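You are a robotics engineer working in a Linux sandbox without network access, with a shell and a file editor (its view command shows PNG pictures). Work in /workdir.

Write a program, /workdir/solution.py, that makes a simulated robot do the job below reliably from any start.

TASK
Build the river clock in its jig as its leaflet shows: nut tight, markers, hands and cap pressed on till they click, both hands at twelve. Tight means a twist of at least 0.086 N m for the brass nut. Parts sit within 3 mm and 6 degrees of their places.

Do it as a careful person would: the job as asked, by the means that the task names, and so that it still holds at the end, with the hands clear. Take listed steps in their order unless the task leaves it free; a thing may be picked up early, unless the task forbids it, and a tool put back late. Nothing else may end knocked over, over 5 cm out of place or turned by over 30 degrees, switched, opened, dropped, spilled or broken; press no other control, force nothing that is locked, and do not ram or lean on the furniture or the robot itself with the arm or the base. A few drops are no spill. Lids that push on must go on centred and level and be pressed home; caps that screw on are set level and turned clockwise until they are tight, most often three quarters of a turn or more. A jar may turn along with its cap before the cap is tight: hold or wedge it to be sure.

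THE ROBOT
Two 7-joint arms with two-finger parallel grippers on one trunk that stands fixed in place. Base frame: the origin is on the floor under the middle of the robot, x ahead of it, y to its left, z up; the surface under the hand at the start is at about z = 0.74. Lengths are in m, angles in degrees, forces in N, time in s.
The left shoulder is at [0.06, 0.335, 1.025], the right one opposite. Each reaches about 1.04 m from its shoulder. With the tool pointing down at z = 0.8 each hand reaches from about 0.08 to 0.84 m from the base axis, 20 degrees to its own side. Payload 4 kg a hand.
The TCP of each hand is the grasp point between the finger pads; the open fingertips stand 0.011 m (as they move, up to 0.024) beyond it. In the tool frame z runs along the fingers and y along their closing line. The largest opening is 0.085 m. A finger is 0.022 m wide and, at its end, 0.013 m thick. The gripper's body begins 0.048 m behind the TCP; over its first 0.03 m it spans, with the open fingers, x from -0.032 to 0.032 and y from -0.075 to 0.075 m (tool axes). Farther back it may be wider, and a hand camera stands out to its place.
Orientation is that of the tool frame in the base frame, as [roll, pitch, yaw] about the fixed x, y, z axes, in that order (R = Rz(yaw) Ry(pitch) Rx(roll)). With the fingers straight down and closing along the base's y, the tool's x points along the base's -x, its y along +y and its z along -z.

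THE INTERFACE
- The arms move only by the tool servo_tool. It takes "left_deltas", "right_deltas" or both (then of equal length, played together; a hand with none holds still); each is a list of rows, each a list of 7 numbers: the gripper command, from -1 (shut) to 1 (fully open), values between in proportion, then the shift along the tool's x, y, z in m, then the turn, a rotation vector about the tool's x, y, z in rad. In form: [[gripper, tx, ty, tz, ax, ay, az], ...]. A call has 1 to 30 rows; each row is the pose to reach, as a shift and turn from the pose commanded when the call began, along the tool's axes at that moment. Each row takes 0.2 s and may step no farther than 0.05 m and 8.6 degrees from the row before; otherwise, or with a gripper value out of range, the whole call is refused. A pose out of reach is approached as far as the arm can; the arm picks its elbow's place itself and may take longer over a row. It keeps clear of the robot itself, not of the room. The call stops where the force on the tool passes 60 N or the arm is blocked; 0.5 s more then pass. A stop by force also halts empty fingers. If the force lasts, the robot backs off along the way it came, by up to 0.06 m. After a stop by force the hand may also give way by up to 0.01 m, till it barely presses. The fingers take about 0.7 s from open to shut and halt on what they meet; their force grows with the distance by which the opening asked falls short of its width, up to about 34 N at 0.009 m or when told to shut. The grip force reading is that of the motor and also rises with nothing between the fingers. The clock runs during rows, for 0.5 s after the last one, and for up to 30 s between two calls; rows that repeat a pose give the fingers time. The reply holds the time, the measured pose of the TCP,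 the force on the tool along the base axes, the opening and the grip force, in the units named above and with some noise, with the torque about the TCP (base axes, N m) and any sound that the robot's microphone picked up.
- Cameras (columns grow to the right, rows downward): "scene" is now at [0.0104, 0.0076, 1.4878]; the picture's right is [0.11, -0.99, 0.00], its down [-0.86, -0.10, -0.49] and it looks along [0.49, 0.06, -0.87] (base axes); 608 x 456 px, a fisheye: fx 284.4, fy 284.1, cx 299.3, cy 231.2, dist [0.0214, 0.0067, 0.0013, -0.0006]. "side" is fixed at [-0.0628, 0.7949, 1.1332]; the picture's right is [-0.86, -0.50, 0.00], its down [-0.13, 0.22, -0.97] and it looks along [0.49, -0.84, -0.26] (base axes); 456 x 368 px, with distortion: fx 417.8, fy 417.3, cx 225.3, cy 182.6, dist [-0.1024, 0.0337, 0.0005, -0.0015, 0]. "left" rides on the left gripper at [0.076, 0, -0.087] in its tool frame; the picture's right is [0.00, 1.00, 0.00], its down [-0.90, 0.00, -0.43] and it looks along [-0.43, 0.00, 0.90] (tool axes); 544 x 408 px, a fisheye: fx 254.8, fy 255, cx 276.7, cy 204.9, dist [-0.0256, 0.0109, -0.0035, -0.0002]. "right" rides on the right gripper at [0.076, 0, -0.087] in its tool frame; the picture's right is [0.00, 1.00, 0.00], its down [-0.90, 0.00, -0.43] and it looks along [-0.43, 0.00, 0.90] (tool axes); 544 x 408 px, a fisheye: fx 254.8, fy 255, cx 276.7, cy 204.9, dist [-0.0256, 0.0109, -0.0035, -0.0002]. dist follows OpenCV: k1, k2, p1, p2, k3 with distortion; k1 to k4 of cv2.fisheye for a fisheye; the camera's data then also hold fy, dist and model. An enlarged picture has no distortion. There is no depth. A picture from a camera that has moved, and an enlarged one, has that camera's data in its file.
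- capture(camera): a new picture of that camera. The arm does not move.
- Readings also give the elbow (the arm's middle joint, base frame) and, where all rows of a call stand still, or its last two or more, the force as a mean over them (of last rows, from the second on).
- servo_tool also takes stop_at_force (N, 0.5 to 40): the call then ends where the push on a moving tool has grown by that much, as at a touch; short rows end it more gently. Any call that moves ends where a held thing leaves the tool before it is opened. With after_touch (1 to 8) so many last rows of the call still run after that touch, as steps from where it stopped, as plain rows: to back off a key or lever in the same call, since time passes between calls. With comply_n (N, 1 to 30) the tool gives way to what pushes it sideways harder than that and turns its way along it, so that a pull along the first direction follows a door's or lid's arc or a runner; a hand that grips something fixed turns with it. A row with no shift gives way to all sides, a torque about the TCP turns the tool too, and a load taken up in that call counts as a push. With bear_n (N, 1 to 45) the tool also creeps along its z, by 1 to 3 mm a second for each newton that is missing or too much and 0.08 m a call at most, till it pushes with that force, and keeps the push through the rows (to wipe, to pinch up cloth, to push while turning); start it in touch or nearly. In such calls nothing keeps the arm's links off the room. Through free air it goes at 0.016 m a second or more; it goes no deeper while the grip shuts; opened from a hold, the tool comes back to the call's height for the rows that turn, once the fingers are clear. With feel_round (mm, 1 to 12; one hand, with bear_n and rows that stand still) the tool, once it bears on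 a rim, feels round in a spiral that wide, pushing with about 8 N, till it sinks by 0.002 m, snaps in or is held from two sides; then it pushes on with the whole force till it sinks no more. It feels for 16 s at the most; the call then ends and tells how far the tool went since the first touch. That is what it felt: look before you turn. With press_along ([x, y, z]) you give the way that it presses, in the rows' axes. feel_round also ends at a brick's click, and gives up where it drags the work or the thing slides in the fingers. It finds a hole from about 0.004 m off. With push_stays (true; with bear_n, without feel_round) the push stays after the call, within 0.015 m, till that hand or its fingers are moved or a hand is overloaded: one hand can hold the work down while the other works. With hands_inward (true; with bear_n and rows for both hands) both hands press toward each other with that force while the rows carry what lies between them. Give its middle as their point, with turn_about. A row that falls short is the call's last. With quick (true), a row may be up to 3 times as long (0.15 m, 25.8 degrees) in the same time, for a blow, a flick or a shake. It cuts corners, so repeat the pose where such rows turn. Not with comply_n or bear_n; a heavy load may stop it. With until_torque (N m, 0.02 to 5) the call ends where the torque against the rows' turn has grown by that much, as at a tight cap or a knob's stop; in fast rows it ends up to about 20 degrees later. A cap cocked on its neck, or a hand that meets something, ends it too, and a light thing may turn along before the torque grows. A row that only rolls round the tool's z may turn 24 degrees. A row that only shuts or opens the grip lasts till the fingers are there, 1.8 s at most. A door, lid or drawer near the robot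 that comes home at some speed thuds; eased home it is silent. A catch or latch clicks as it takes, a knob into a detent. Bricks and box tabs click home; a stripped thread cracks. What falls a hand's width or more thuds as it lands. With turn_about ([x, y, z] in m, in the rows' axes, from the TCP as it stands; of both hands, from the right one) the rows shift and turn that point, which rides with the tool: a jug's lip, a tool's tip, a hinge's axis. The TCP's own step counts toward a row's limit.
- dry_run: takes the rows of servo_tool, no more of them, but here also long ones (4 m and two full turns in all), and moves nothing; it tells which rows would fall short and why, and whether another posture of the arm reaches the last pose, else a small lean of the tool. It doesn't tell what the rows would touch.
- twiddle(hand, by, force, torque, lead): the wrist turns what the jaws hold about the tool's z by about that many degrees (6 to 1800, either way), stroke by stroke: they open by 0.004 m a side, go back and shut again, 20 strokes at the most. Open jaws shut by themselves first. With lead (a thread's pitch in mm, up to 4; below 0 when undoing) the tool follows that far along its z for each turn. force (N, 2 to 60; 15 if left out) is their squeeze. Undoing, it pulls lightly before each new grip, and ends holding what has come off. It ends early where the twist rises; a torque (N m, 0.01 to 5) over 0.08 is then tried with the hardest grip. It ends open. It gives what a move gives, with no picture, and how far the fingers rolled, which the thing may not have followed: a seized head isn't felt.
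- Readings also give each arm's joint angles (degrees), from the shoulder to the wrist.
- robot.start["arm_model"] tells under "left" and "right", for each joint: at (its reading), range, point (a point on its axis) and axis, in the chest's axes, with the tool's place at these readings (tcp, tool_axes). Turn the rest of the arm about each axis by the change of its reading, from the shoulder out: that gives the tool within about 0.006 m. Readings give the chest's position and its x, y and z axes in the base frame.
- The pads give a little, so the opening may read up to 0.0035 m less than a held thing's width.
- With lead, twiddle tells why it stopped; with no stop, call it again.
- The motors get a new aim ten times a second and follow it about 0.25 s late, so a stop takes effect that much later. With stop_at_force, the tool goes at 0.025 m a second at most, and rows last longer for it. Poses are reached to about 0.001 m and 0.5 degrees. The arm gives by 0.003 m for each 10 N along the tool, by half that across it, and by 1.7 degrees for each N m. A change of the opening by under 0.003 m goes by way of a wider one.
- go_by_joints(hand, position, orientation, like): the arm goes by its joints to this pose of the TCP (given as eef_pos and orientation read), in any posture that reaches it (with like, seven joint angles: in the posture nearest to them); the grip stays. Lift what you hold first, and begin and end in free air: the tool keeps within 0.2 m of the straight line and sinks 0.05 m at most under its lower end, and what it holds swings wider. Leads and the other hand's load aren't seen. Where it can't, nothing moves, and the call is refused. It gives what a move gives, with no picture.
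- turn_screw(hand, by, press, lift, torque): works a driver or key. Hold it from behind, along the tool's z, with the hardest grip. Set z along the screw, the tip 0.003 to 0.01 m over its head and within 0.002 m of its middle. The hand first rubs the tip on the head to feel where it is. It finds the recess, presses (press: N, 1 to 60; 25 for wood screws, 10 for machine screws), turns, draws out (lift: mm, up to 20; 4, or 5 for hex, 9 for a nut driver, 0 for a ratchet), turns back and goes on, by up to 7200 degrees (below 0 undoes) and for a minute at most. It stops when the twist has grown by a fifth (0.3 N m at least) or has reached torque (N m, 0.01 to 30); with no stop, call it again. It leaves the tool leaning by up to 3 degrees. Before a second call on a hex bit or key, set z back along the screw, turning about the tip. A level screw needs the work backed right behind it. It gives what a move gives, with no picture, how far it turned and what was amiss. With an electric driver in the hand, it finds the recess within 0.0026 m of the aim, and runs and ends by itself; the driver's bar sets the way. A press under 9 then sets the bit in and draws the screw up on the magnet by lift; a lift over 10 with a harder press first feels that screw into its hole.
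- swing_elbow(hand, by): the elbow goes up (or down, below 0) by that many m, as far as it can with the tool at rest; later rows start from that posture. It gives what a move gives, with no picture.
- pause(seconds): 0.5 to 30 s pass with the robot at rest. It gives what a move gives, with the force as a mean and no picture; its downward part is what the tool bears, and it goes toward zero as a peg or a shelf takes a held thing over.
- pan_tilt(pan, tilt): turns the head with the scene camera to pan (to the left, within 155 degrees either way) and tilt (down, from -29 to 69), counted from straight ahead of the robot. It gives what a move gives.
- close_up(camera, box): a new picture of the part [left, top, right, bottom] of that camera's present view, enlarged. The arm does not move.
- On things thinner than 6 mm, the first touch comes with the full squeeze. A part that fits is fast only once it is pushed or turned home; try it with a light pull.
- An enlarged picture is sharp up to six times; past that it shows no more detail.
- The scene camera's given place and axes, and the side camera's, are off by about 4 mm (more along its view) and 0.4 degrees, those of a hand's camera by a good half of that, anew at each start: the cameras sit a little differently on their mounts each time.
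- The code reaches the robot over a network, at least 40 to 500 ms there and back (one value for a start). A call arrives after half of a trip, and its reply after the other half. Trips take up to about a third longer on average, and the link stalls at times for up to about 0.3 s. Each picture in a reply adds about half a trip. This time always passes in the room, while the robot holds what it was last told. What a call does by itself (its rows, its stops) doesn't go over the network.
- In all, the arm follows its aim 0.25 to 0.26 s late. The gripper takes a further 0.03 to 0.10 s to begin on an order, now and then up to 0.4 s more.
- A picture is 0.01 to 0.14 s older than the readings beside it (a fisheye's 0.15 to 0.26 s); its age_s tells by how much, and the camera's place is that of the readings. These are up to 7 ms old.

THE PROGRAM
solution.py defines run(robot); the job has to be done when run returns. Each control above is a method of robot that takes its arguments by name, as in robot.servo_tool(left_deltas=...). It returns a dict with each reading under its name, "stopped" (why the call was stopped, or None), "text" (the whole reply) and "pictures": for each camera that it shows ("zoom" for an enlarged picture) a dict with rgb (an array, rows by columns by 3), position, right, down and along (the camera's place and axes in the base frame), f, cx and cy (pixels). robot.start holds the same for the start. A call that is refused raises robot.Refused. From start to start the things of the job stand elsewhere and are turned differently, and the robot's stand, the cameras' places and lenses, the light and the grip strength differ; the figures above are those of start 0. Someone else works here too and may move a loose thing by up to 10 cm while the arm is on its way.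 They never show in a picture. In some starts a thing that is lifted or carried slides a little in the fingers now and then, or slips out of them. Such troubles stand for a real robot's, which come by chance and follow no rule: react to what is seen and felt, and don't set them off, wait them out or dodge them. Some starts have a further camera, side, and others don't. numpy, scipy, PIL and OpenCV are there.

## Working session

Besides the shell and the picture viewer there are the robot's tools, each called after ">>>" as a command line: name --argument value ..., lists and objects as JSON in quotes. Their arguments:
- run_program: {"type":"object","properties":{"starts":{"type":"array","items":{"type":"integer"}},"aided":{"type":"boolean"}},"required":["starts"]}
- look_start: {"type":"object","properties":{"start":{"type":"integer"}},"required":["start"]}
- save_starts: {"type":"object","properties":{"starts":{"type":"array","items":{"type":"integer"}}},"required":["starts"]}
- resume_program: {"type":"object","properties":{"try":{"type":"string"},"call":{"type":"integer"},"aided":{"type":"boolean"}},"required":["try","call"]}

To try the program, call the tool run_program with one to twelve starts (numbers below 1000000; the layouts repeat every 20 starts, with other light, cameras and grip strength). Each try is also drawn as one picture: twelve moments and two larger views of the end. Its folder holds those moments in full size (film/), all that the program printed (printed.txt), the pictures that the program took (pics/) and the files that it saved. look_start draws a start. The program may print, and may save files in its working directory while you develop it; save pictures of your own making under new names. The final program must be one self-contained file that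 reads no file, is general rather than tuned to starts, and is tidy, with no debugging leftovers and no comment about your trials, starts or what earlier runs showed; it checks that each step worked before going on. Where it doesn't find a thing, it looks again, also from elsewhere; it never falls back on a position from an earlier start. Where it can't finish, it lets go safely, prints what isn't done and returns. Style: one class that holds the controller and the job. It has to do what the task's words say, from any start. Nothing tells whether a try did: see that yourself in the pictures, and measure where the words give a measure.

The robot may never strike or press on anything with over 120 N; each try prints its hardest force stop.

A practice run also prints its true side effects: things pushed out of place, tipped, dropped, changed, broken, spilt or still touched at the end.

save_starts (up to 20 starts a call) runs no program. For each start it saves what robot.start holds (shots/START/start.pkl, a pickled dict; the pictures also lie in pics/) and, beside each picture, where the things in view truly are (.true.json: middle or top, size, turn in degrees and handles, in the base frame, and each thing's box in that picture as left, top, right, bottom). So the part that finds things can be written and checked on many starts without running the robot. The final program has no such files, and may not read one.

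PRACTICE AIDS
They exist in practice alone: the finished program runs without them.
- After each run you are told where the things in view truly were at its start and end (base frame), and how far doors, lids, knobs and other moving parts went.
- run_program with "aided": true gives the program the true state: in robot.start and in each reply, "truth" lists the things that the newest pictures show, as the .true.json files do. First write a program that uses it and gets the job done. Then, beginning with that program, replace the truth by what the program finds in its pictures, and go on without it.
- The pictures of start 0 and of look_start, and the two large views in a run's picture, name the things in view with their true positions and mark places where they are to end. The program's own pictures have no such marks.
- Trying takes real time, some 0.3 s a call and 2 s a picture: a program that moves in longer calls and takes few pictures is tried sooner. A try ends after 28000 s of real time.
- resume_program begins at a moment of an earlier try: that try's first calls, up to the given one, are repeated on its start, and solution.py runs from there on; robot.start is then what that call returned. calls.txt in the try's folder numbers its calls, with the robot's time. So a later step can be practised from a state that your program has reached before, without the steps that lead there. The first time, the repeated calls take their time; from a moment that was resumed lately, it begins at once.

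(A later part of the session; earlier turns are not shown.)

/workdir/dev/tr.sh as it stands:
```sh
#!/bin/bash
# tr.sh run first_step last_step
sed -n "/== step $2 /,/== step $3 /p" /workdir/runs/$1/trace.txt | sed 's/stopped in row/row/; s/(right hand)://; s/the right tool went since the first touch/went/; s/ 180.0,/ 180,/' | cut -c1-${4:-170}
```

View /tmp/m.png

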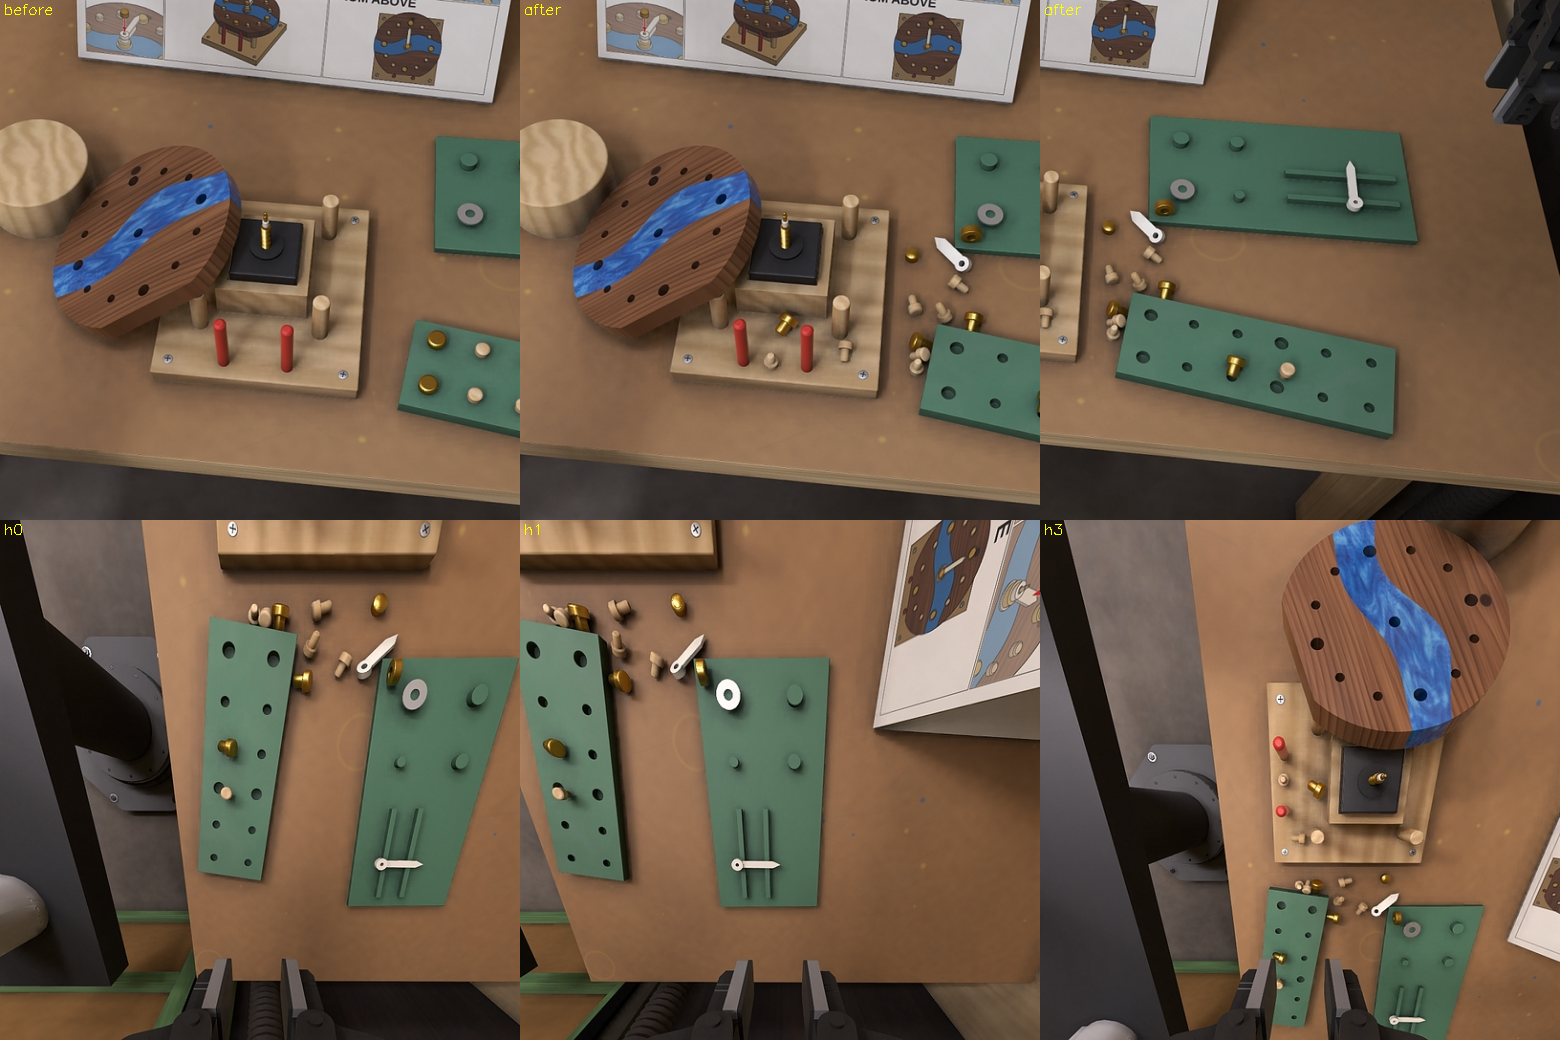

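```bash
cd /workdir && dev/tr.sh 033_start4 4 5 200 | grep -v FIT | sed -n '5,16p'; paste <(sed -n '58,80p' runs/033_start4/calls.txt) <(sed -n '58,80p' runs/034_start4/calls.txt) | head -24; cat > solution.py <<'E'
def run(robot):
    s = robot.start
    print({k: v for k, v in s.items() if k in ('t', 'left_eef_pos', 'right_eef_pos', 'left_ft_force', 'right_ft_force', 'left_opening', 'right_opening')})
    print(s['text'][-300:])
E
```

```text
69 t125.5 settle<fetch_dial l [601.0 367.0 933.6] 180,-22.0,-121.1 F[0.7 0.4 0.8] op35.2
70 t130.3 settle<fetch_dial r [481.0 171.7 932.6] 180.3,-21.8,58.5 F[1.1 0.3 0.1] op35.4
71 t132.3 carry_by<fetch_dial l [601.3 367.1 844.8] 180,-22.0,-121.1 F[0.4 -0.3 0.2] op35.2 | r [482.4 170.6 846.8] F[0.5 -0.3 0.1]
72 t135.2 carry_by<fetch_dial l [600.1 367.6 802.5] 180,-22.0,-121.1 F[0.0 -0.3 0.5] op35.2 | r [482.2 169.5 801.5] F[0.0 -0.3 -0.7]
73 t137.7 carry_by<fetch_dial l [595.8 358.6 801.8] 180.1,-21.9,-121.2 F[1.8 2.4 -0.6] op35.2 | r [488.3 180.8 800.1] F[-2.6 -2.8 0.4]
74 t139.3 carry_by<squeeze l [595.8 357.3 801.5] 180,-21.6,-121.2 F[3.8 6.6 -0.5] op35.2 | r [488.2 180.6 799.2] F[-4.5 -6.0 1.1]
75 t140.7 carry_by<squeeze l [595.4 357.7 801.0] 180.1,-21.2,-121.1 F[4.9 9.9 -0.2] op35.2 | r [488.5 180.9 797.0] F[-5.7 -8.6 -0.3]
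76 t145.8 carry_by<carry_dial l [594.6 357.7 879.0] 180,-21.2,-121.0 F[5.3 10.2 -0.8] op35.2 | r [489.4 180.2 875.0] F[-7.2 -10.0 -2.0]
77 t151.2 carry_by<carry_dial l [483.9 172.9 875.6] 180.2,-21.3,-99.8 F[1.1 11.0 -2.1] op35.4 | r [447.5 -30.4 876.7] F[-1.6 -11.3 -1.6]
79 t154.4 carry_by<set_dial l [481.7 171.4 877.6] 180,-21.7,-98.9 F[0.9 11.3 -1.5] op35.4 | r [450.3 -31.6 877.3] F[-0.8 -10.7 -2.2]
81 t159.4 carry_by<set_dial l [481.6 171.5 850.5] 180,-21.7,-98.8 F[0.5 11.3 -1.8] op35.4 | r [450.1 -32.2 849.4] F[-2.0 -12.0 -1.4]
82 t166.1 sway_down<set_dial l [482.6 170.9 839.8] 180,-21.7,-98.8 F[1.6 11.1 -1.7] op35.4 | r [448.8 -31.6 838.0] F[-0.4 -10.6 -1.6]
58 105.5 s go_by_joints	58 109.2 s go_by_joints
59 106.6 s servo_tool	59 110.3 s servo_tool
60 108.2 s servo_tool	60 111.8 s servo_tool
61 109.3 s go_by_joints	61 112.9 s go_by_joints
62 111.2 s servo_tool	62 114.8 s servo_tool
63 111.3 s close_up	63 114.9 s close_up
64 114.4 s servo_tool	64 118.0 s servo_tool
65 115.3 s go_by_joints	65 118.8 s go_by_joints
66 118.7 s servo_tool	66 122.2 s servo_tool
67 121.5 s servo_tool	67 125.0 s servo_tool
68 121.7 s close_up	68 125.1 s close_up
69 125.5 s servo_tool	69 128.9 s servo_tool
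70 130.3 s servo_tool	70 133.7 s servo_tool
71 132.3 s servo_tool	71 135.7 s servo_tool
72 135.2 s servo_tool	72 138.6 s servo_tool
73 137.7 s servo_tool	73 141.0 s servo_tool
74 139.3 s servo_tool	74 142.6 s servo_tool
75 140.7 s servo_tool	75 144.0 s servo_tool
76 145.8 s servo_tool	76 149.1 s servo_tool
77 151.2 s servo_tool	77 154.5 s servo_tool
78 151.4 s close_up	78 154.6 s close_up
79 154.4 s servo_tool	79 157.6 s servo_tool
80 154.6 s close_up	80 157.7 s close_up
```

>>> resume_program --try "033_start4" --call 77

```text
start 4: the program ran to its end; ended at 155 s after 0 calls; force stops 0; side effects: rc dial is still touched; picture: runs/035_start4/film.png
truly, at the start (base frame, m): clock movement middle [0.38, 0.289, 0.772], turned -98.0 degrees; river dial middle [0.546, 0.268, 0.799], turned -111.0 degrees; rubber washer middle [0.614, -0.104, 0.757], turned -89.0 degrees; steel washer middle [0.55, -0.104, 0.757], turned -89.0 degrees; brass hour marker middle [0.375, -0.071, 0.755], turned -98.0 degrees; maple hour marker middle [0.37, -0.108, 0.755], turned -98.0 degrees; maple hour marker middle [0.364, -0.146, 0.755], turned -98.0 degrees; brass hour marker middle [0.358, -0.183, 0.755], turned -98.0 degrees; maple hour marker middle [0.353, -0.221, 0.755], turned -98.0 degrees; maple hour marker middle [0.347, -0.259, 0.755], turned -98.0 degrees; brass hour marker middle [0.417, -0.077, 0.755], turned -98.0 degrees; maple hour marker middle [0.411, -0.114, 0.755], turned -98.0 degrees; maple hour marker middle [0.406, -0.152, 0.755], turned -98.0 degrees; brass hour marker middle [0.4, -0.189, 0.755], turned -98.0 degrees; maple hour marker middle [0.394, -0.227, 0.755], turned -98.0 degrees; maple hour marker middle [0.389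, -0.265, 0.755], turned -98.0 degrees
truly, at the end (base frame, m): clock movement middle [0.466, 0.071, 0.821], turned -90.0 degrees; river dial middle [0.471, 0.07, 0.877], turned -90.0 degrees; rubber washer middle [0.466, 0.071, 0.806], turned -115.0 degrees; steel washer middle [0.55, -0.104, 0.757], turned -89.0 degrees; brass hour marker middle [0.375, -0.071, 0.755], turned -98.0 degrees; maple hour marker middle [0.37, -0.108, 0.755], turned -98.0 degrees; maple hour marker middle [0.364, -0.146, 0.755], turned -98.0 degrees; brass hour marker middle [0.358, -0.183, 0.755], turned -98.0 degrees; maple hour marker middle [0.353, -0.221, 0.755], turned -98.0 degrees; maple hour marker middle [0.347, -0.259, 0.755], turned -98.0 degrees; brass hour marker middle [0.417, -0.077, 0.755], turned -98.0 degrees; maple hour marker middle [0.411, -0.114, 0.755], turned -98.0 degrees; maple hour marker middle [0.406, -0.152, 0.755], turned -98.0 degrees; brass hour marker middle [0.4, -0.189, 0.755], turned -98.0 degrees; maple hour marker middle [0.394, -0.227, 0.755], turned -98.0 degrees; maple hour marker middle [0.389, -0.265, 0.755], turned -98.0 degrees
{'t': 154.5, 'left_eef_pos': [0.4827, 0.1728, 0.876], 'left_ft_force': [0.7, 10.9, -1.7], 'left_opening': 0.0356, 'right_eef_pos': [0.4484, -0.0305, 0.878], 'right_ft_force': [-1.2, -11.6, -1.9], 'right_opening': 0.0359}
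lbow: [0.2762, -0.3023, 1.3855]
left joints allow a turn about the tool's z of: [150.0, -320.0]
right joints allow a turn about the tool's z of: [280.0, -180.0]
chest position: [0.0004, 0.0001, 1.0252]
chest axes: [[1.0, 0.0, -0.0001], [0.0, 1.0, 0.0], [0.0001, 0.0, 1.0]]
head pan, tilt: [6.0, 57.9]
```

```bash
cd /workdir && dev/tr.sh 033_start4 4 5 200 | sed -n '23,40p' | cut -c1-175
```

```text
81 t159.4 carry_by<set_dial l [481.6 171.5 850.5] 180,-21.7,-98.8 F[0.5 11.3 -1.8] op35.4 | r [450.1 -32.2 849.4] F[-2.0 -12.0 -1.4]
82 t166.1 sway_down<set_dial l [482.6 170.9 839.8] 180,-21.7,-98.8 F[1.6 11.1 -1.7] op35.4 | r [448.8 -31.6 838.0] F[-0.4 -10.6 -1.6]
    FIT#23 see_dial<set_dial score 0.25 at [463.8 70.3 848.2] yaw 0.3 d [-1.1 0.0 -4.3] 0.4
    FIT#24 see_dial<set_dial score 0.25 at [463.8 70.3 848.2] yaw 0.3 d [0.0 0.0 0.0] 0.0
84 t169.4 sway_down<set_dial l [481.9 170.4 829.1] 180,-21.7,-98.8 F[1.0 11.6 -1.3] op35.4 | r [449.7 -30.8 825.9] F[-1.0 -10.5 -2.2]
    FIT#25 see_dial<set_dial score 0.23 at [464.1 70.9 836.7] yaw 0.5 d [0.4 0.6 -6.0] 0.1
    FIT#26 see_dial<set_dial score 0.23 at [464.1 70.9 836.7] yaw 0.5 d [0.0 0.0 0.0] 0.0
86 t172.6 sway_down<set_dial l [481.6 171.4 818.4] 180,-21.7,-98.7 F[1.3 11.6 -1.4] op35.4 | r [450.6 -31.5 818.1] F[-1.1 -11.0 -2.0]
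    FIT#27 see_dial<set_dial score 0.27 at [464.7 69.4 827.4] yaw 0.8 d [0.6 -1.5 -3.8] 0.4
    FIT#28 see_dial<set_dial score 0.27 at [464.7 69.4 827.4] yaw 0.8 d [0.0 0.0 0.0] 0.0
88 t177.4 carry_by<unclasp l [483.0 182.6 818.8] 180,-22.1,-99.1 F[-0.6 0.7 -0.4] op35.3 | r [446.8 -44.2 819.2] F[0.5 0.9 0.2]
89 t181.5 carry_by<unclasp l [482.5 183.8 932.6] 180.1,-22.1,-99.1 F[0.4 -0.3 0.2] op35.3 | r [445.4 -43.4 933.5] F[0.1 -0.1 -0.7]
90 t184.3 park<set_dial l [421.1 418.5 1042.9] 179.9,0.1,-90.1 F[-0.6 -0.5 -1.0] op35.3
== step 5 dial check after call 90
```

>>> resume_program --try "033_start4" --call 87

```text
start 4: the program ran to its end; ended at 176 s after 0 calls; force stops 0; side effects: rc dial is still touched; picture: runs/036_start4/film.png
truly, at the start (base frame, m): clock movement middle [0.38, 0.289, 0.772], turned -98.0 degrees; river dial middle [0.546, 0.268, 0.799], turned -111.0 degrees; rubber washer middle [0.614, -0.104, 0.757], turned -89.0 degrees; steel washer middle [0.55, -0.104, 0.757], turned -89.0 degrees; brass hour marker middle [0.375, -0.071, 0.755], turned -98.0 degrees; maple hour marker middle [0.37, -0.108, 0.755], turned -98.0 degrees; maple hour marker middle [0.364, -0.146, 0.755], turned -98.0 degrees; brass hour marker middle [0.358, -0.183, 0.755], turned -98.0 degrees; maple hour marker middle [0.353, -0.221, 0.755], turned -98.0 degrees; maple hour marker middle [0.347, -0.259, 0.755], turned -98.0 degrees; brass hour marker middle [0.417, -0.077, 0.755], turned -98.0 degrees; maple hour marker middle [0.411, -0.114, 0.755], turned -98.0 degrees; maple hour marker middle [0.406, -0.152, 0.755], turned -98.0 degrees; brass hour marker middle [0.4, -0.189, 0.755], turned -98.0 degrees; maple hour marker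 middle [0.394, -0.227, 0.755], turned -98.0 degrees; maple hour marker middle [0.389, -0.265, 0.755], turned -98.0 degrees
truly, at the end (base frame, m): clock movement middle [0.466, 0.07, 0.821], turned -90.0 degrees; river dial middle [0.471, 0.069, 0.818], turned -89.0 degrees; rubber washer middle [0.466, 0.07, 0.806], turned -115.0 degrees; steel washer middle [0.55, -0.104, 0.757], turned -89.0 degrees; brass hour marker middle [0.375, -0.071, 0.755], turned -98.0 degrees; maple hour marker middle [0.37, -0.108, 0.755], turned -98.0 degrees; maple hour marker middle [0.364, -0.146, 0.755], turned -98.0 degrees; brass hour marker middle [0.358, -0.183, 0.755], turned -98.0 degrees; maple hour marker middle [0.353, -0.221, 0.755], turned -98.0 degrees; maple hour marker middle [0.347, -0.259, 0.755], turned -98.0 degrees; brass hour marker middle [0.417, -0.077, 0.755], turned -98.0 degrees; maple hour marker middle [0.411, -0.114, 0.755], turned -98.0 degrees; maple hour marker middle [0.406, -0.152, 0.755], turned -98.0 degrees; brass hour marker middle [0.4, -0.189, 0.755], turned -98.0 degrees; brass nut middle [0.614, -0.159, 0.759], turned -89.0 degrees; hour hand middle [0.568, -0.229, 0.759], turned -89.0 degrees
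{}
0.50 times; it has an f, cx and cy of its own
```

```bash
cd /workdir; wc -l dev/clock.py dev/wrap.py; sed -n 1,420p dev/clock.py
```

```text
 1037 dev/clock.py
   82 dev/wrap.py
 1119 total
"""Build the river clock in its jig, step by step as its leaflet shows.

The left hand sets the movement and the dial, the right hand all the small parts. Things are
first spotted in a top view of the bench, then measured by fitting their outlines to close-ups
of a hand camera, and at last set home by touch.

Lengths are in m and angles in degrees. The pose of a thing is [x, y, z, yaw]; the yaw of the
jig and of the dial points to twelve o'clock. The yaw of a tool is that of its x axis.
"""

import itertools
from functools import partial
from types import SimpleNamespace

import cv2
import numpy as np
from scipy import ndimage
from scipy.optimize import linear_sum_assignment
from scipy.spatial.transform import Rotation

MM = 0.001
UP = np.array([0.0, 0.0, 1.0])
TRIES = 2

# The robot.
FULL_OPENING = 0.085
CAMERA_PLACE = np.array([0.076, 0.0, -0.087])
CAMERA_TURN = Rotation.from_euler("zy", [90, -25.5], degrees=True)
INWARD = {"left": -90, "right": 90}
PARKING = {"left": (0.42, 0.42, 1.04), "right": (0.45, -0.27, 1.04)}
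ELBOW_UP = [10, 15, 0, 95, 0, 70, 90]

# Heights of the bench and of what stands on it.
BENCH = 0.74
TRAY = BENCH + 16 * MM
POCKET = BENCH + 49 * MM
RISER = BENCH + 50 * MM
POSTS = BENCH + 68 * MM
FACE = BENCH + 86 * MM
THREAD_TOP = BENCH + 95 * MM
SHAFT_TIP = BENCH + 113 * MM
CRUISE = BENCH + 175 * MM

# Sizes of the large parts.
CASE_WIDTH, CASE_HEIGHT, BUSH_WIDTH = 56 * MM, 16 * MM, 8 * MM
DIAL_RADIUS, DIAL_THICKNESS, HOUR_RADIUS = 90 * MM, 18 * MM, 63 * MM
JIG_BERTH = 0.135
CLASP_GAP, CLASP_LEAN, CLASP_FORCE = 35 * MM, 22, 12
NUT_TORQUE, NUT_LEAD = 0.13, 1.0

# The least score of an outline that counts as found.
FOUND = 0.25


def small_part(looks, blade=(), **millimetres):
    """Describe a small part.

    looks: its length, width (mm), brightness and redness in a top view of its tray
    blade: half width, shoulder and tip of a clock hand (mm)
    radius, wall, bore, stem: its shape; seat: height of its underside over the bench once home
    bite: height of the gripping fingertips over its underside
    entry: how near to its seat it must be to have found its hole or shaft
    """
    sizes = {name: size * MM for name, size in {"bore": 0, "stem": 0, **millimetres}.items()}
    sizes["seat"] += BENCH
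    return SimpleNamespace(looks=np.array(looks), blade=np.array(blade) * MM, **sizes)


RUBBER = small_part((29, 27, -0.8, 0.05), radius=14, wall=3, bore=4.25, seat=65, bite=-6,
                    entry=12)
STEEL = small_part((25, 24, 0.3, 0.1), radius=11.5, wall=2, bore=4.25, seat=86, bite=-5,
                   entry=7)
NUT = small_part((24, 21, -0.1, 1.25), radius=9.4, wall=6, bore=4.25, seat=88, bite=-2.5, entry=9)
BRASS = small_part((20, 18, 0.0, 1.3), radius=8, wall=5.5, stem=10, seat=86, bite=0.8, entry=7)
MAPLE = small_part((16, 14.5, 0.45, 0.45), radius=6, wall=5.5, stem=10, seat=86, bite=0.8,
                   entry=7)
HOUR = small_part((47, 18, 0.6, 0.1), (5.3, 29, 37.8), radius=6.7, wall=6.5, bore=2.8,
                  seat=95.3, bite=1, entry=4)
MINUTE = small_part((60, 18, 0.6, 0.1), (3.9, 43, 51.5), radius=6.7, wall=6.5, bore=2.0,
                    seat=102.2, bite=1, entry=4)
CAP = small_part((17.5, 14, -0.15, 1.05), radius=6.3, wall=6.3, seat=108.3, bite=0.8, entry=3)


# --- Geometry ------------------------------------------------------------------------------------

def tool(yaw, roll=180):
    """The orientation of a tool: fingers down at a roll of 180, level at 90."""
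    return Rotation.from_euler("xyz", [roll, 0, yaw], degrees=True)


def yawed(angle):
    return Rotation.from_euler("z", angle, degrees=True)


def toward(angle):
    return yawed(angle).apply([1.0, 0.0, 0.0])


def bearing(vector):
    return float(np.degrees(np.arctan2(vector[1], vector[0])))


def wrap(angle, period=360):
    return (angle + period / 2) % period - period / 2


def at(point, z):
    """The point at another height."""
    return np.array([point[0], point[1], z])


def apart(a, b):
    """The level distance between two points."""
    return float(np.hypot(a[0] - b[0], a[1] - b[1]))


def outside(point, low, high):
    """The level distance of a point from the rectangle between two corners."""
    return apart(point, np.clip(point[:2], low, high))


def fingertip(opening):
    """How far the fingertips stand beyond the TCP at an opening."""
    return np.sqrt(0.057 ** 2 - (opening / 2 - 0.0055) ** 2) - 0.0324


def line(start, end, step):
    """Evenly spaced tool poses that lead from one pose to another."""
    shift, turn = end[0] - start[0], (start[1].inv() * end[1]).as_rotvec()
    count = int(max(np.linalg.norm(shift) / step, np.linalg.norm(turn) / 0.125)) + 1
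    return [(start[0] + shift * share, start[1] * Rotation.from_rotvec(turn * share))
            for share in np.arange(1, count + 1) / count]


# --- Outlines: rows of a point and the direction of the edge there, in a thing's own frame -------

def arc(radius, z, centre=(0, 0), first=0, last=360, count=40):
    angle = np.radians(first + (last - first) * (np.arange(count) + 0.5) / count)
    cos, sin, zero = np.cos(angle), np.sin(angle), np.zeros(count)
    points = np.stack([centre[0] + radius * cos, centre[1] + radius * sin, z + zero], 1)
    return np.stack([points, np.stack([-sin, cos, zero], 1)], 1)


def chain(corners, count=8):
    corners = np.array(corners, float)
    share = (np.arange(count)[:, None] + 0.5) / count
    return np.concatenate([
        np.stack([a + (b - a) * share, np.tile((b - a) / np.linalg.norm(b - a), (count, 1))], 1)
        for a, b in zip(corners, corners[1:])])


def frame(near, far, side, z):
    return chain([(near, -side, z), (far, -side, z), (far, side, z), (near, side, z),
                  (near, -side, z)], 12)


def jig_outline():
    posts = [arc(7 * MM, 67 * MM, (49.5 * MM * x, 49.5 * MM * y), count=10)
             for x in (-1, 1) for y in (-1, 1)]
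    rims = [frame(-half, half, half, 54 * MM) for half in (28.7 * MM, 37.8 * MM)]
    return np.concatenate([frame(-99.5 * MM, 80.5 * MM, 85 * MM, 16 * MM), *rims, *posts])


def case_outline(eye):
    """The movement's black case against its ground, as seen from eye."""
    half, chamfer, sides = CASE_WIDTH / 2, 1.5 * MM, []
    for angle in (0, 90, 180, 270):
        z = chamfer if eye @ toward(angle) > half else CASE_HEIGHT - chamfer
        sides.append(chain(yawed(angle).apply([(half, -0.9 * half, z), (half, 0.9 * half, z)]), 16))
    return np.concatenate(sides)


def hole_radius(hour):
    return 3.65 * MM if hour % 3 else 5 * MM


def dial_outline(holes=True):
    """The round part of the dial's rim, and its holes or else its flat."""
    edges = [arc(DIAL_RADIUS, 0, first=-150, last=150, count=90)]
    if not holes:
        edges += [chain([(-79 * MM, -42 * MM, 0), (-79 * MM, 42 * MM, 0)], 30)]
    else:
        edges += [arc(hole_radius(hour), 0, HOUR_RADIUS * toward(-30 * hour), count=8)
                  for hour in range(12)]
    return np.concatenate(edges)


def part_outline(part, eye):
    """A small part as seen from eye."""
    if part.blade.size:
        half, shoulder, tip = part.blade
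        corners = [(part.radius, half), (shoulder, half), (tip, 0), (shoulder, -half),
                   (part.radius, -half)]
        edges = [arc(part.radius, part.wall, count=24), chain([(*c, 3 * MM) for c in corners])]
    else:
        near = bearing(eye)
        edges = [arc(part.radius, part.wall, first=near + 90, last=near + 270, count=24),
                 arc(part.radius, 0, first=near - 90, last=near + 90, count=16)]
    if part.bore:
        edges.append(arc(part.bore, part.wall, count=16))
    return np.concatenate(edges)


def finger_outline(opening):
    """The pads' ends in the tool frame."""
    inner, z, half = opening / 2 - 0.4 * MM, fingertip(opening) - 2.5 * MM, 11 * MM
    outer = inner + 7.5 * MM
    return np.concatenate([
        chain([(half, side * outer, z - 5 * MM), (half, side * outer, z), (half, side * inner, z),
               (-half, side * inner, z), (-half, side * inner, z - 18 * MM)])
        for side in (-1, 1)])


# --- Pictures ------------------------------------------------------------------------------------

def project(view, points):
    """The pixels of points in a close-up."""
    ray = (points - view.origin) @ view.axes
    return (view.centre + view.f * ray[..., :2] / np.maximum(ray[..., 2:], MM)).astype("f4")


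def placed(outline, poses):
    """Both ends of every small piece of an outline, for every pose."""
    x, y, z = np.moveaxis(np.stack([outline[:, 0], outline[:, 0] + outline[:, 1] * MM], 1), -1, 0)
    yaw = np.radians(poses[:, 3, None, None])
    cos, sin = np.cos(yaw), np.sin(yaw)
    turned = np.stack([cos * x - sin * y, sin * x + cos * y, z + 0 * yaw], -1)
    return turned + poses[:, None, None, :3]


def edge_scores(view, tensor, outline, poses):
    """How well the picture's edges run along the outline, for every pose."""
    ends = project(view, placed(outline, poses))
    way = ends[:, :, 1] - ends[:, :, 0]
    u, v = np.moveaxis(way / (np.linalg.norm(way, axis=-1, keepdims=True) + 1e-9), -1, 0)
    sample = cv2.remap(tensor, np.ascontiguousarray(ends[:, :, 0]), None, cv2.INTER_LINEAR)
    uu, uv, vv = np.moveaxis(sample, -1, 0)
    along = uu * u * u + 2 * uv * u * v + vv * v * v
    across, along = np.sqrt(np.abs(uu + vv - along)), np.sqrt(np.abs(along))
    return (across / (across + 0.06) - along / (along + 0.06)).mean(1)


def fit(view, outline, guess, spans, step):
    """The pose within spans of a guess at which an outline fits a view best, and its score."""
    best, spans = np.array(guess, float), np.array(spans, float)
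    pixels = view.f / ((best[:3] + outline[:, 0].mean(0) - view.origin) @ view.axes[:, 2])
    unit = np.array([1, 1, 1, np.degrees(1 / np.hypot(*outline[:, 0, :2].T).max())])
    image = np.log(view.rgb.astype("f4") + 12)
    while True:
        blur = max(1.2, 0.7 * step * pixels)
        soft = cv2.GaussianBlur(image, (0, 0), blur)
        du, dv = (cv2.Sobel(soft, -1, *order, scale=blur / 8) for order in ((1, 0), (0, 1)))
        tensor = np.dstack([(du * du).mean(2), (du * dv).mean(2), (dv * dv).mean(2)])
        counts = np.ceil(spans / (step * unit) - 1e-6).astype(int)
        grid = np.array(list(itertools.product(*(range(-n, n + 1) for n in counts))))
        poses = best + grid * step * unit
        batches = np.array_split(poses, len(poses) * len(outline) // 100000 + 1)
        scores = np.concatenate([edge_scores(view, tensor, outline, batch) for batch in batches])
        best = poses[scores.argmax()]
        if step * pixels < 0.5 or step < 0.1 * MM:
            return best, float(scores.max())
        spans, step = (spans > 0) * unit * step, step / 2


def fit_solid(view, outline_from, guess, spans, step):
    """Like fit, for an outline that depends on where in the thing's frame it is seen from."""
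    def outline(pose):
        return outline_from(yawed(-pose[3]).apply(view.origin - pose[:3]))

    rough, _ = fit(view, outline(np.array(guess)), guess, spans, step)
    finer = np.where(np.array(spans) > 0, [step, step, step, 3], 0)
    return fit(view, outline(rough), rough, finer, step / 2)


def top_view(views, z):
    """The views joined to a picture of the bench at one height, 1 mm a pixel, and its points."""
    x, y = np.meshgrid(np.arange(0.27, 0.78, MM), np.arange(-0.46, 0.54, MM), indexing="ij")
    points = np.stack([x, y, np.full_like(x, z)], -1)
    picture, nearest = np.zeros(points.shape, "f4"), np.ones(x.shape)
    for view in views:
        pixels = project(view, points)
        middle = (np.array(view.rgb.shape[1::-1]) - 1) / 2
        off_middle = np.abs(pixels / middle - 1).max(-1)
        better = off_middle < nearest
        picture[better] = cv2.remap(view.rgb, pixels, None, cv2.INTER_LINEAR)[better]
        nearest[better] = off_middle[better]
    return picture + 1, points


def blobs(mask, picture, points, least, most):
    """The patches of a mask with an area (square mm) between two bounds, the largest first."""
    labels, _ = ndimage.label(ndimage.binary_opening(mask, np.ones((4, 4))))
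    found = []
    for number, box in enumerate(ndimage.find_objects(labels), 1):
        inside = labels[box] == number
        if least <= inside.sum() <= most:
            spots = points[box][inside]
            middle, sides, angle = cv2.minAreaRect((spots[:, :2] / MM).astype("f4"))
            found.append(SimpleNamespace(
                area=len(spots), centre=at(np.array(middle) * MM, spots[0, 2]),
                length=max(sides) + 1, width=min(sides) + 1,
                yaw=wrap(angle + 90 * (sides[1] > sides[0]), 180),
                colour=picture[box][inside].mean(0)))
    return sorted(found, key=lambda blob: -blob.area)


def best_view(views, point):
    """The view that has a point nearest to its middle."""
    return min(views, key=lambda view: np.abs(
        project(view, point) / view.rgb.shape[1::-1] - 0.5).max())


def spot_jig(views):
    """The jig's rough pose, from its two red pins; None if it isn't seen."""
    picture, points = top_view(views, RISER)
    red, green, blue = np.moveaxis(picture, -1, 0)
    pins = blobs((red > 2.2 * green) & (red > 2.2 * blue), picture, points, 30, 900)
    for a, b in itertools.combinations(pins[:6], 2):
        if 0.04 < apart(a.centre, b.centre) < 0.065:
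            yaw = wrap(bearing(a.centre - b.centre) + 90, 180)
            guess = at((a.centre + b.centre) / 2 + 84 * MM * toward(yaw), BENCH)
            pose, score = fit(best_view(views, guess), jig_outline(), [*guess, yaw],
                              [0.015, 0.015, 0, 15], 3 * MM)
            if score > 0.6 * FOUND:
                return pose
    return None


def spot_movement(views):
    """The movement's rough pose, from its black case; None if it isn't seen."""
    picture, points = top_view(views, BENCH + CASE_HEIGHT / 2)
    soft = cv2.blur(picture, (3, 3))
    most, least = soft.max(-1), soft.min(-1)
    dark = (most < 0.6 * np.median(most[most > 2])) & (most < 1.5 * least) & (most > 2)
    for blob in blobs(dark, picture, points, 1200, 7000):
        guess = at(blob.centre, BENCH)
        pose, score = fit_solid(best_view(views, guess), case_outline, [*guess, blob.yaw],
                                [0.015, 0.015, 0, 45], 3 * MM)
        if score > 1.4 * FOUND:
            return pose
    return None


def fit_dial(view, guess, span):
    """The pose of the dial's face near a point, whichever way it is turned, and its score."""
    rim, _ = fit(view, arc(DIAL_RADIUS, 0), [*guess, 0], [span, span, 0, 0], 3 * MM)
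    return fit(view, dial_outline(), rim, [4 * MM, 4 * MM, 0, 180], 2 * MM)


def spot_dial(views):
    """The rough pose of the dial's face, from its blue river; None if it isn't seen."""
    for ground in (RISER, BENCH):
        picture, points = top_view(views, ground + DIAL_THICKNESS)
        river = picture[..., 2] > 1.25 * picture[..., 0] + 10
        for blob in blobs(river, picture, points, 1500, 15000):
            pose, score = fit_dial(best_view(views, blob.centre), blob.centre, 0.04)
            if score > 0.8 * FOUND:
                return pose
    return None


def spot_parts(views, parts):
    """Pairs of a part and its rough pose, for those of the parts that lie on the green trays."""
    picture, points = top_view(views, TRAY + 4 * MM)
    red, green, blue = np.moveaxis(picture, -1, 0)
    tray = (green > 1.18 * red) & (green > 1.03 * blue)
    found = blobs(ndimage.binary_fill_holes(tray) & ~tray, picture, points, 60, 1500)
    if not found or not parts:
        return []
    shade = np.median(green[tray])
    looks = np.array([[blob.length, blob.width, np.log(blob.colour[0] / shade),
                       np.log(blob.colour[0] / blob.colour[2])] for blob in found])
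    unlike = np.array([np.linalg.norm((looks - part.looks) / [4, 4, 0.3, 0.3], axis=1)
                       for part in parts]).clip(0, 3)
    pairs = []
    for row, column in zip(*linear_sum_assignment(unlike ** 2)):
        part, blob = parts[row], found[column]
        if unlike[row, column] < 3:
            to_hub = (part.radius - part.blade[2]) / 2 if part.blade.size else 0
            pairs.append((part, np.r_[at(blob.centre + to_hub * toward(blob.yaw), TRAY), blob.yaw]))
    return pairs


class ClockBuilder:
    """The controller of both arms, and the job."""

    def __init__(self, robot):
        self.robot = robot
        self.state = dict(robot.start)
        self.lens = dict(robot.start["pictures"])
        self.aim = {hand: self.pose(hand) for hand in PARKING}
        self.gap = {hand: FULL_OPENING for hand in PARKING}
        self.taken_from = {}
        self.camera_shift = {camera: np.zeros(3) for camera in ("left", "right", "scene")}
        self.clicks = 0
        self.views, self.stock = [], []
        self.loose = [RUBBER, STEEL, NUT, *[BRASS] * 4, *[MAPLE] * 8, HOUR, MINUTE, CAP]
        self.jig = self.axis = self.twelve = self.clasp = None

    # --- Readings and moves ----------------------------------------------------------------------

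    def call(self, control, **arguments):
        reply = getattr(self.robot, control)(**arguments)
        self.state.update(reply)
        self.clicks += any(row.startswith("heard") and ("snap" in row or "click" in row)
                           for row in reply["text"].splitlines())
        return reply

    def pose(self, hand):
        turn = Rotation.from_euler("xyz", self.state[f"{hand}_orientation"], degrees=True)
        return np.array(self.state[f"{hand}_eef_pos"]), turn

    def height(self, hand):
        return self.state[f"{hand}_eef_pos"][2]

    def holds(self, hand, width=None):
        """Whether the fingers are shut on something, or on something of that width."""
        opening = self.state[f"{hand}_opening"]
        fits = opening > 2 * MM if width is None else abs(opening - width) < 2.5 * MM
        return self.gap[hand] == 0 and fits
```

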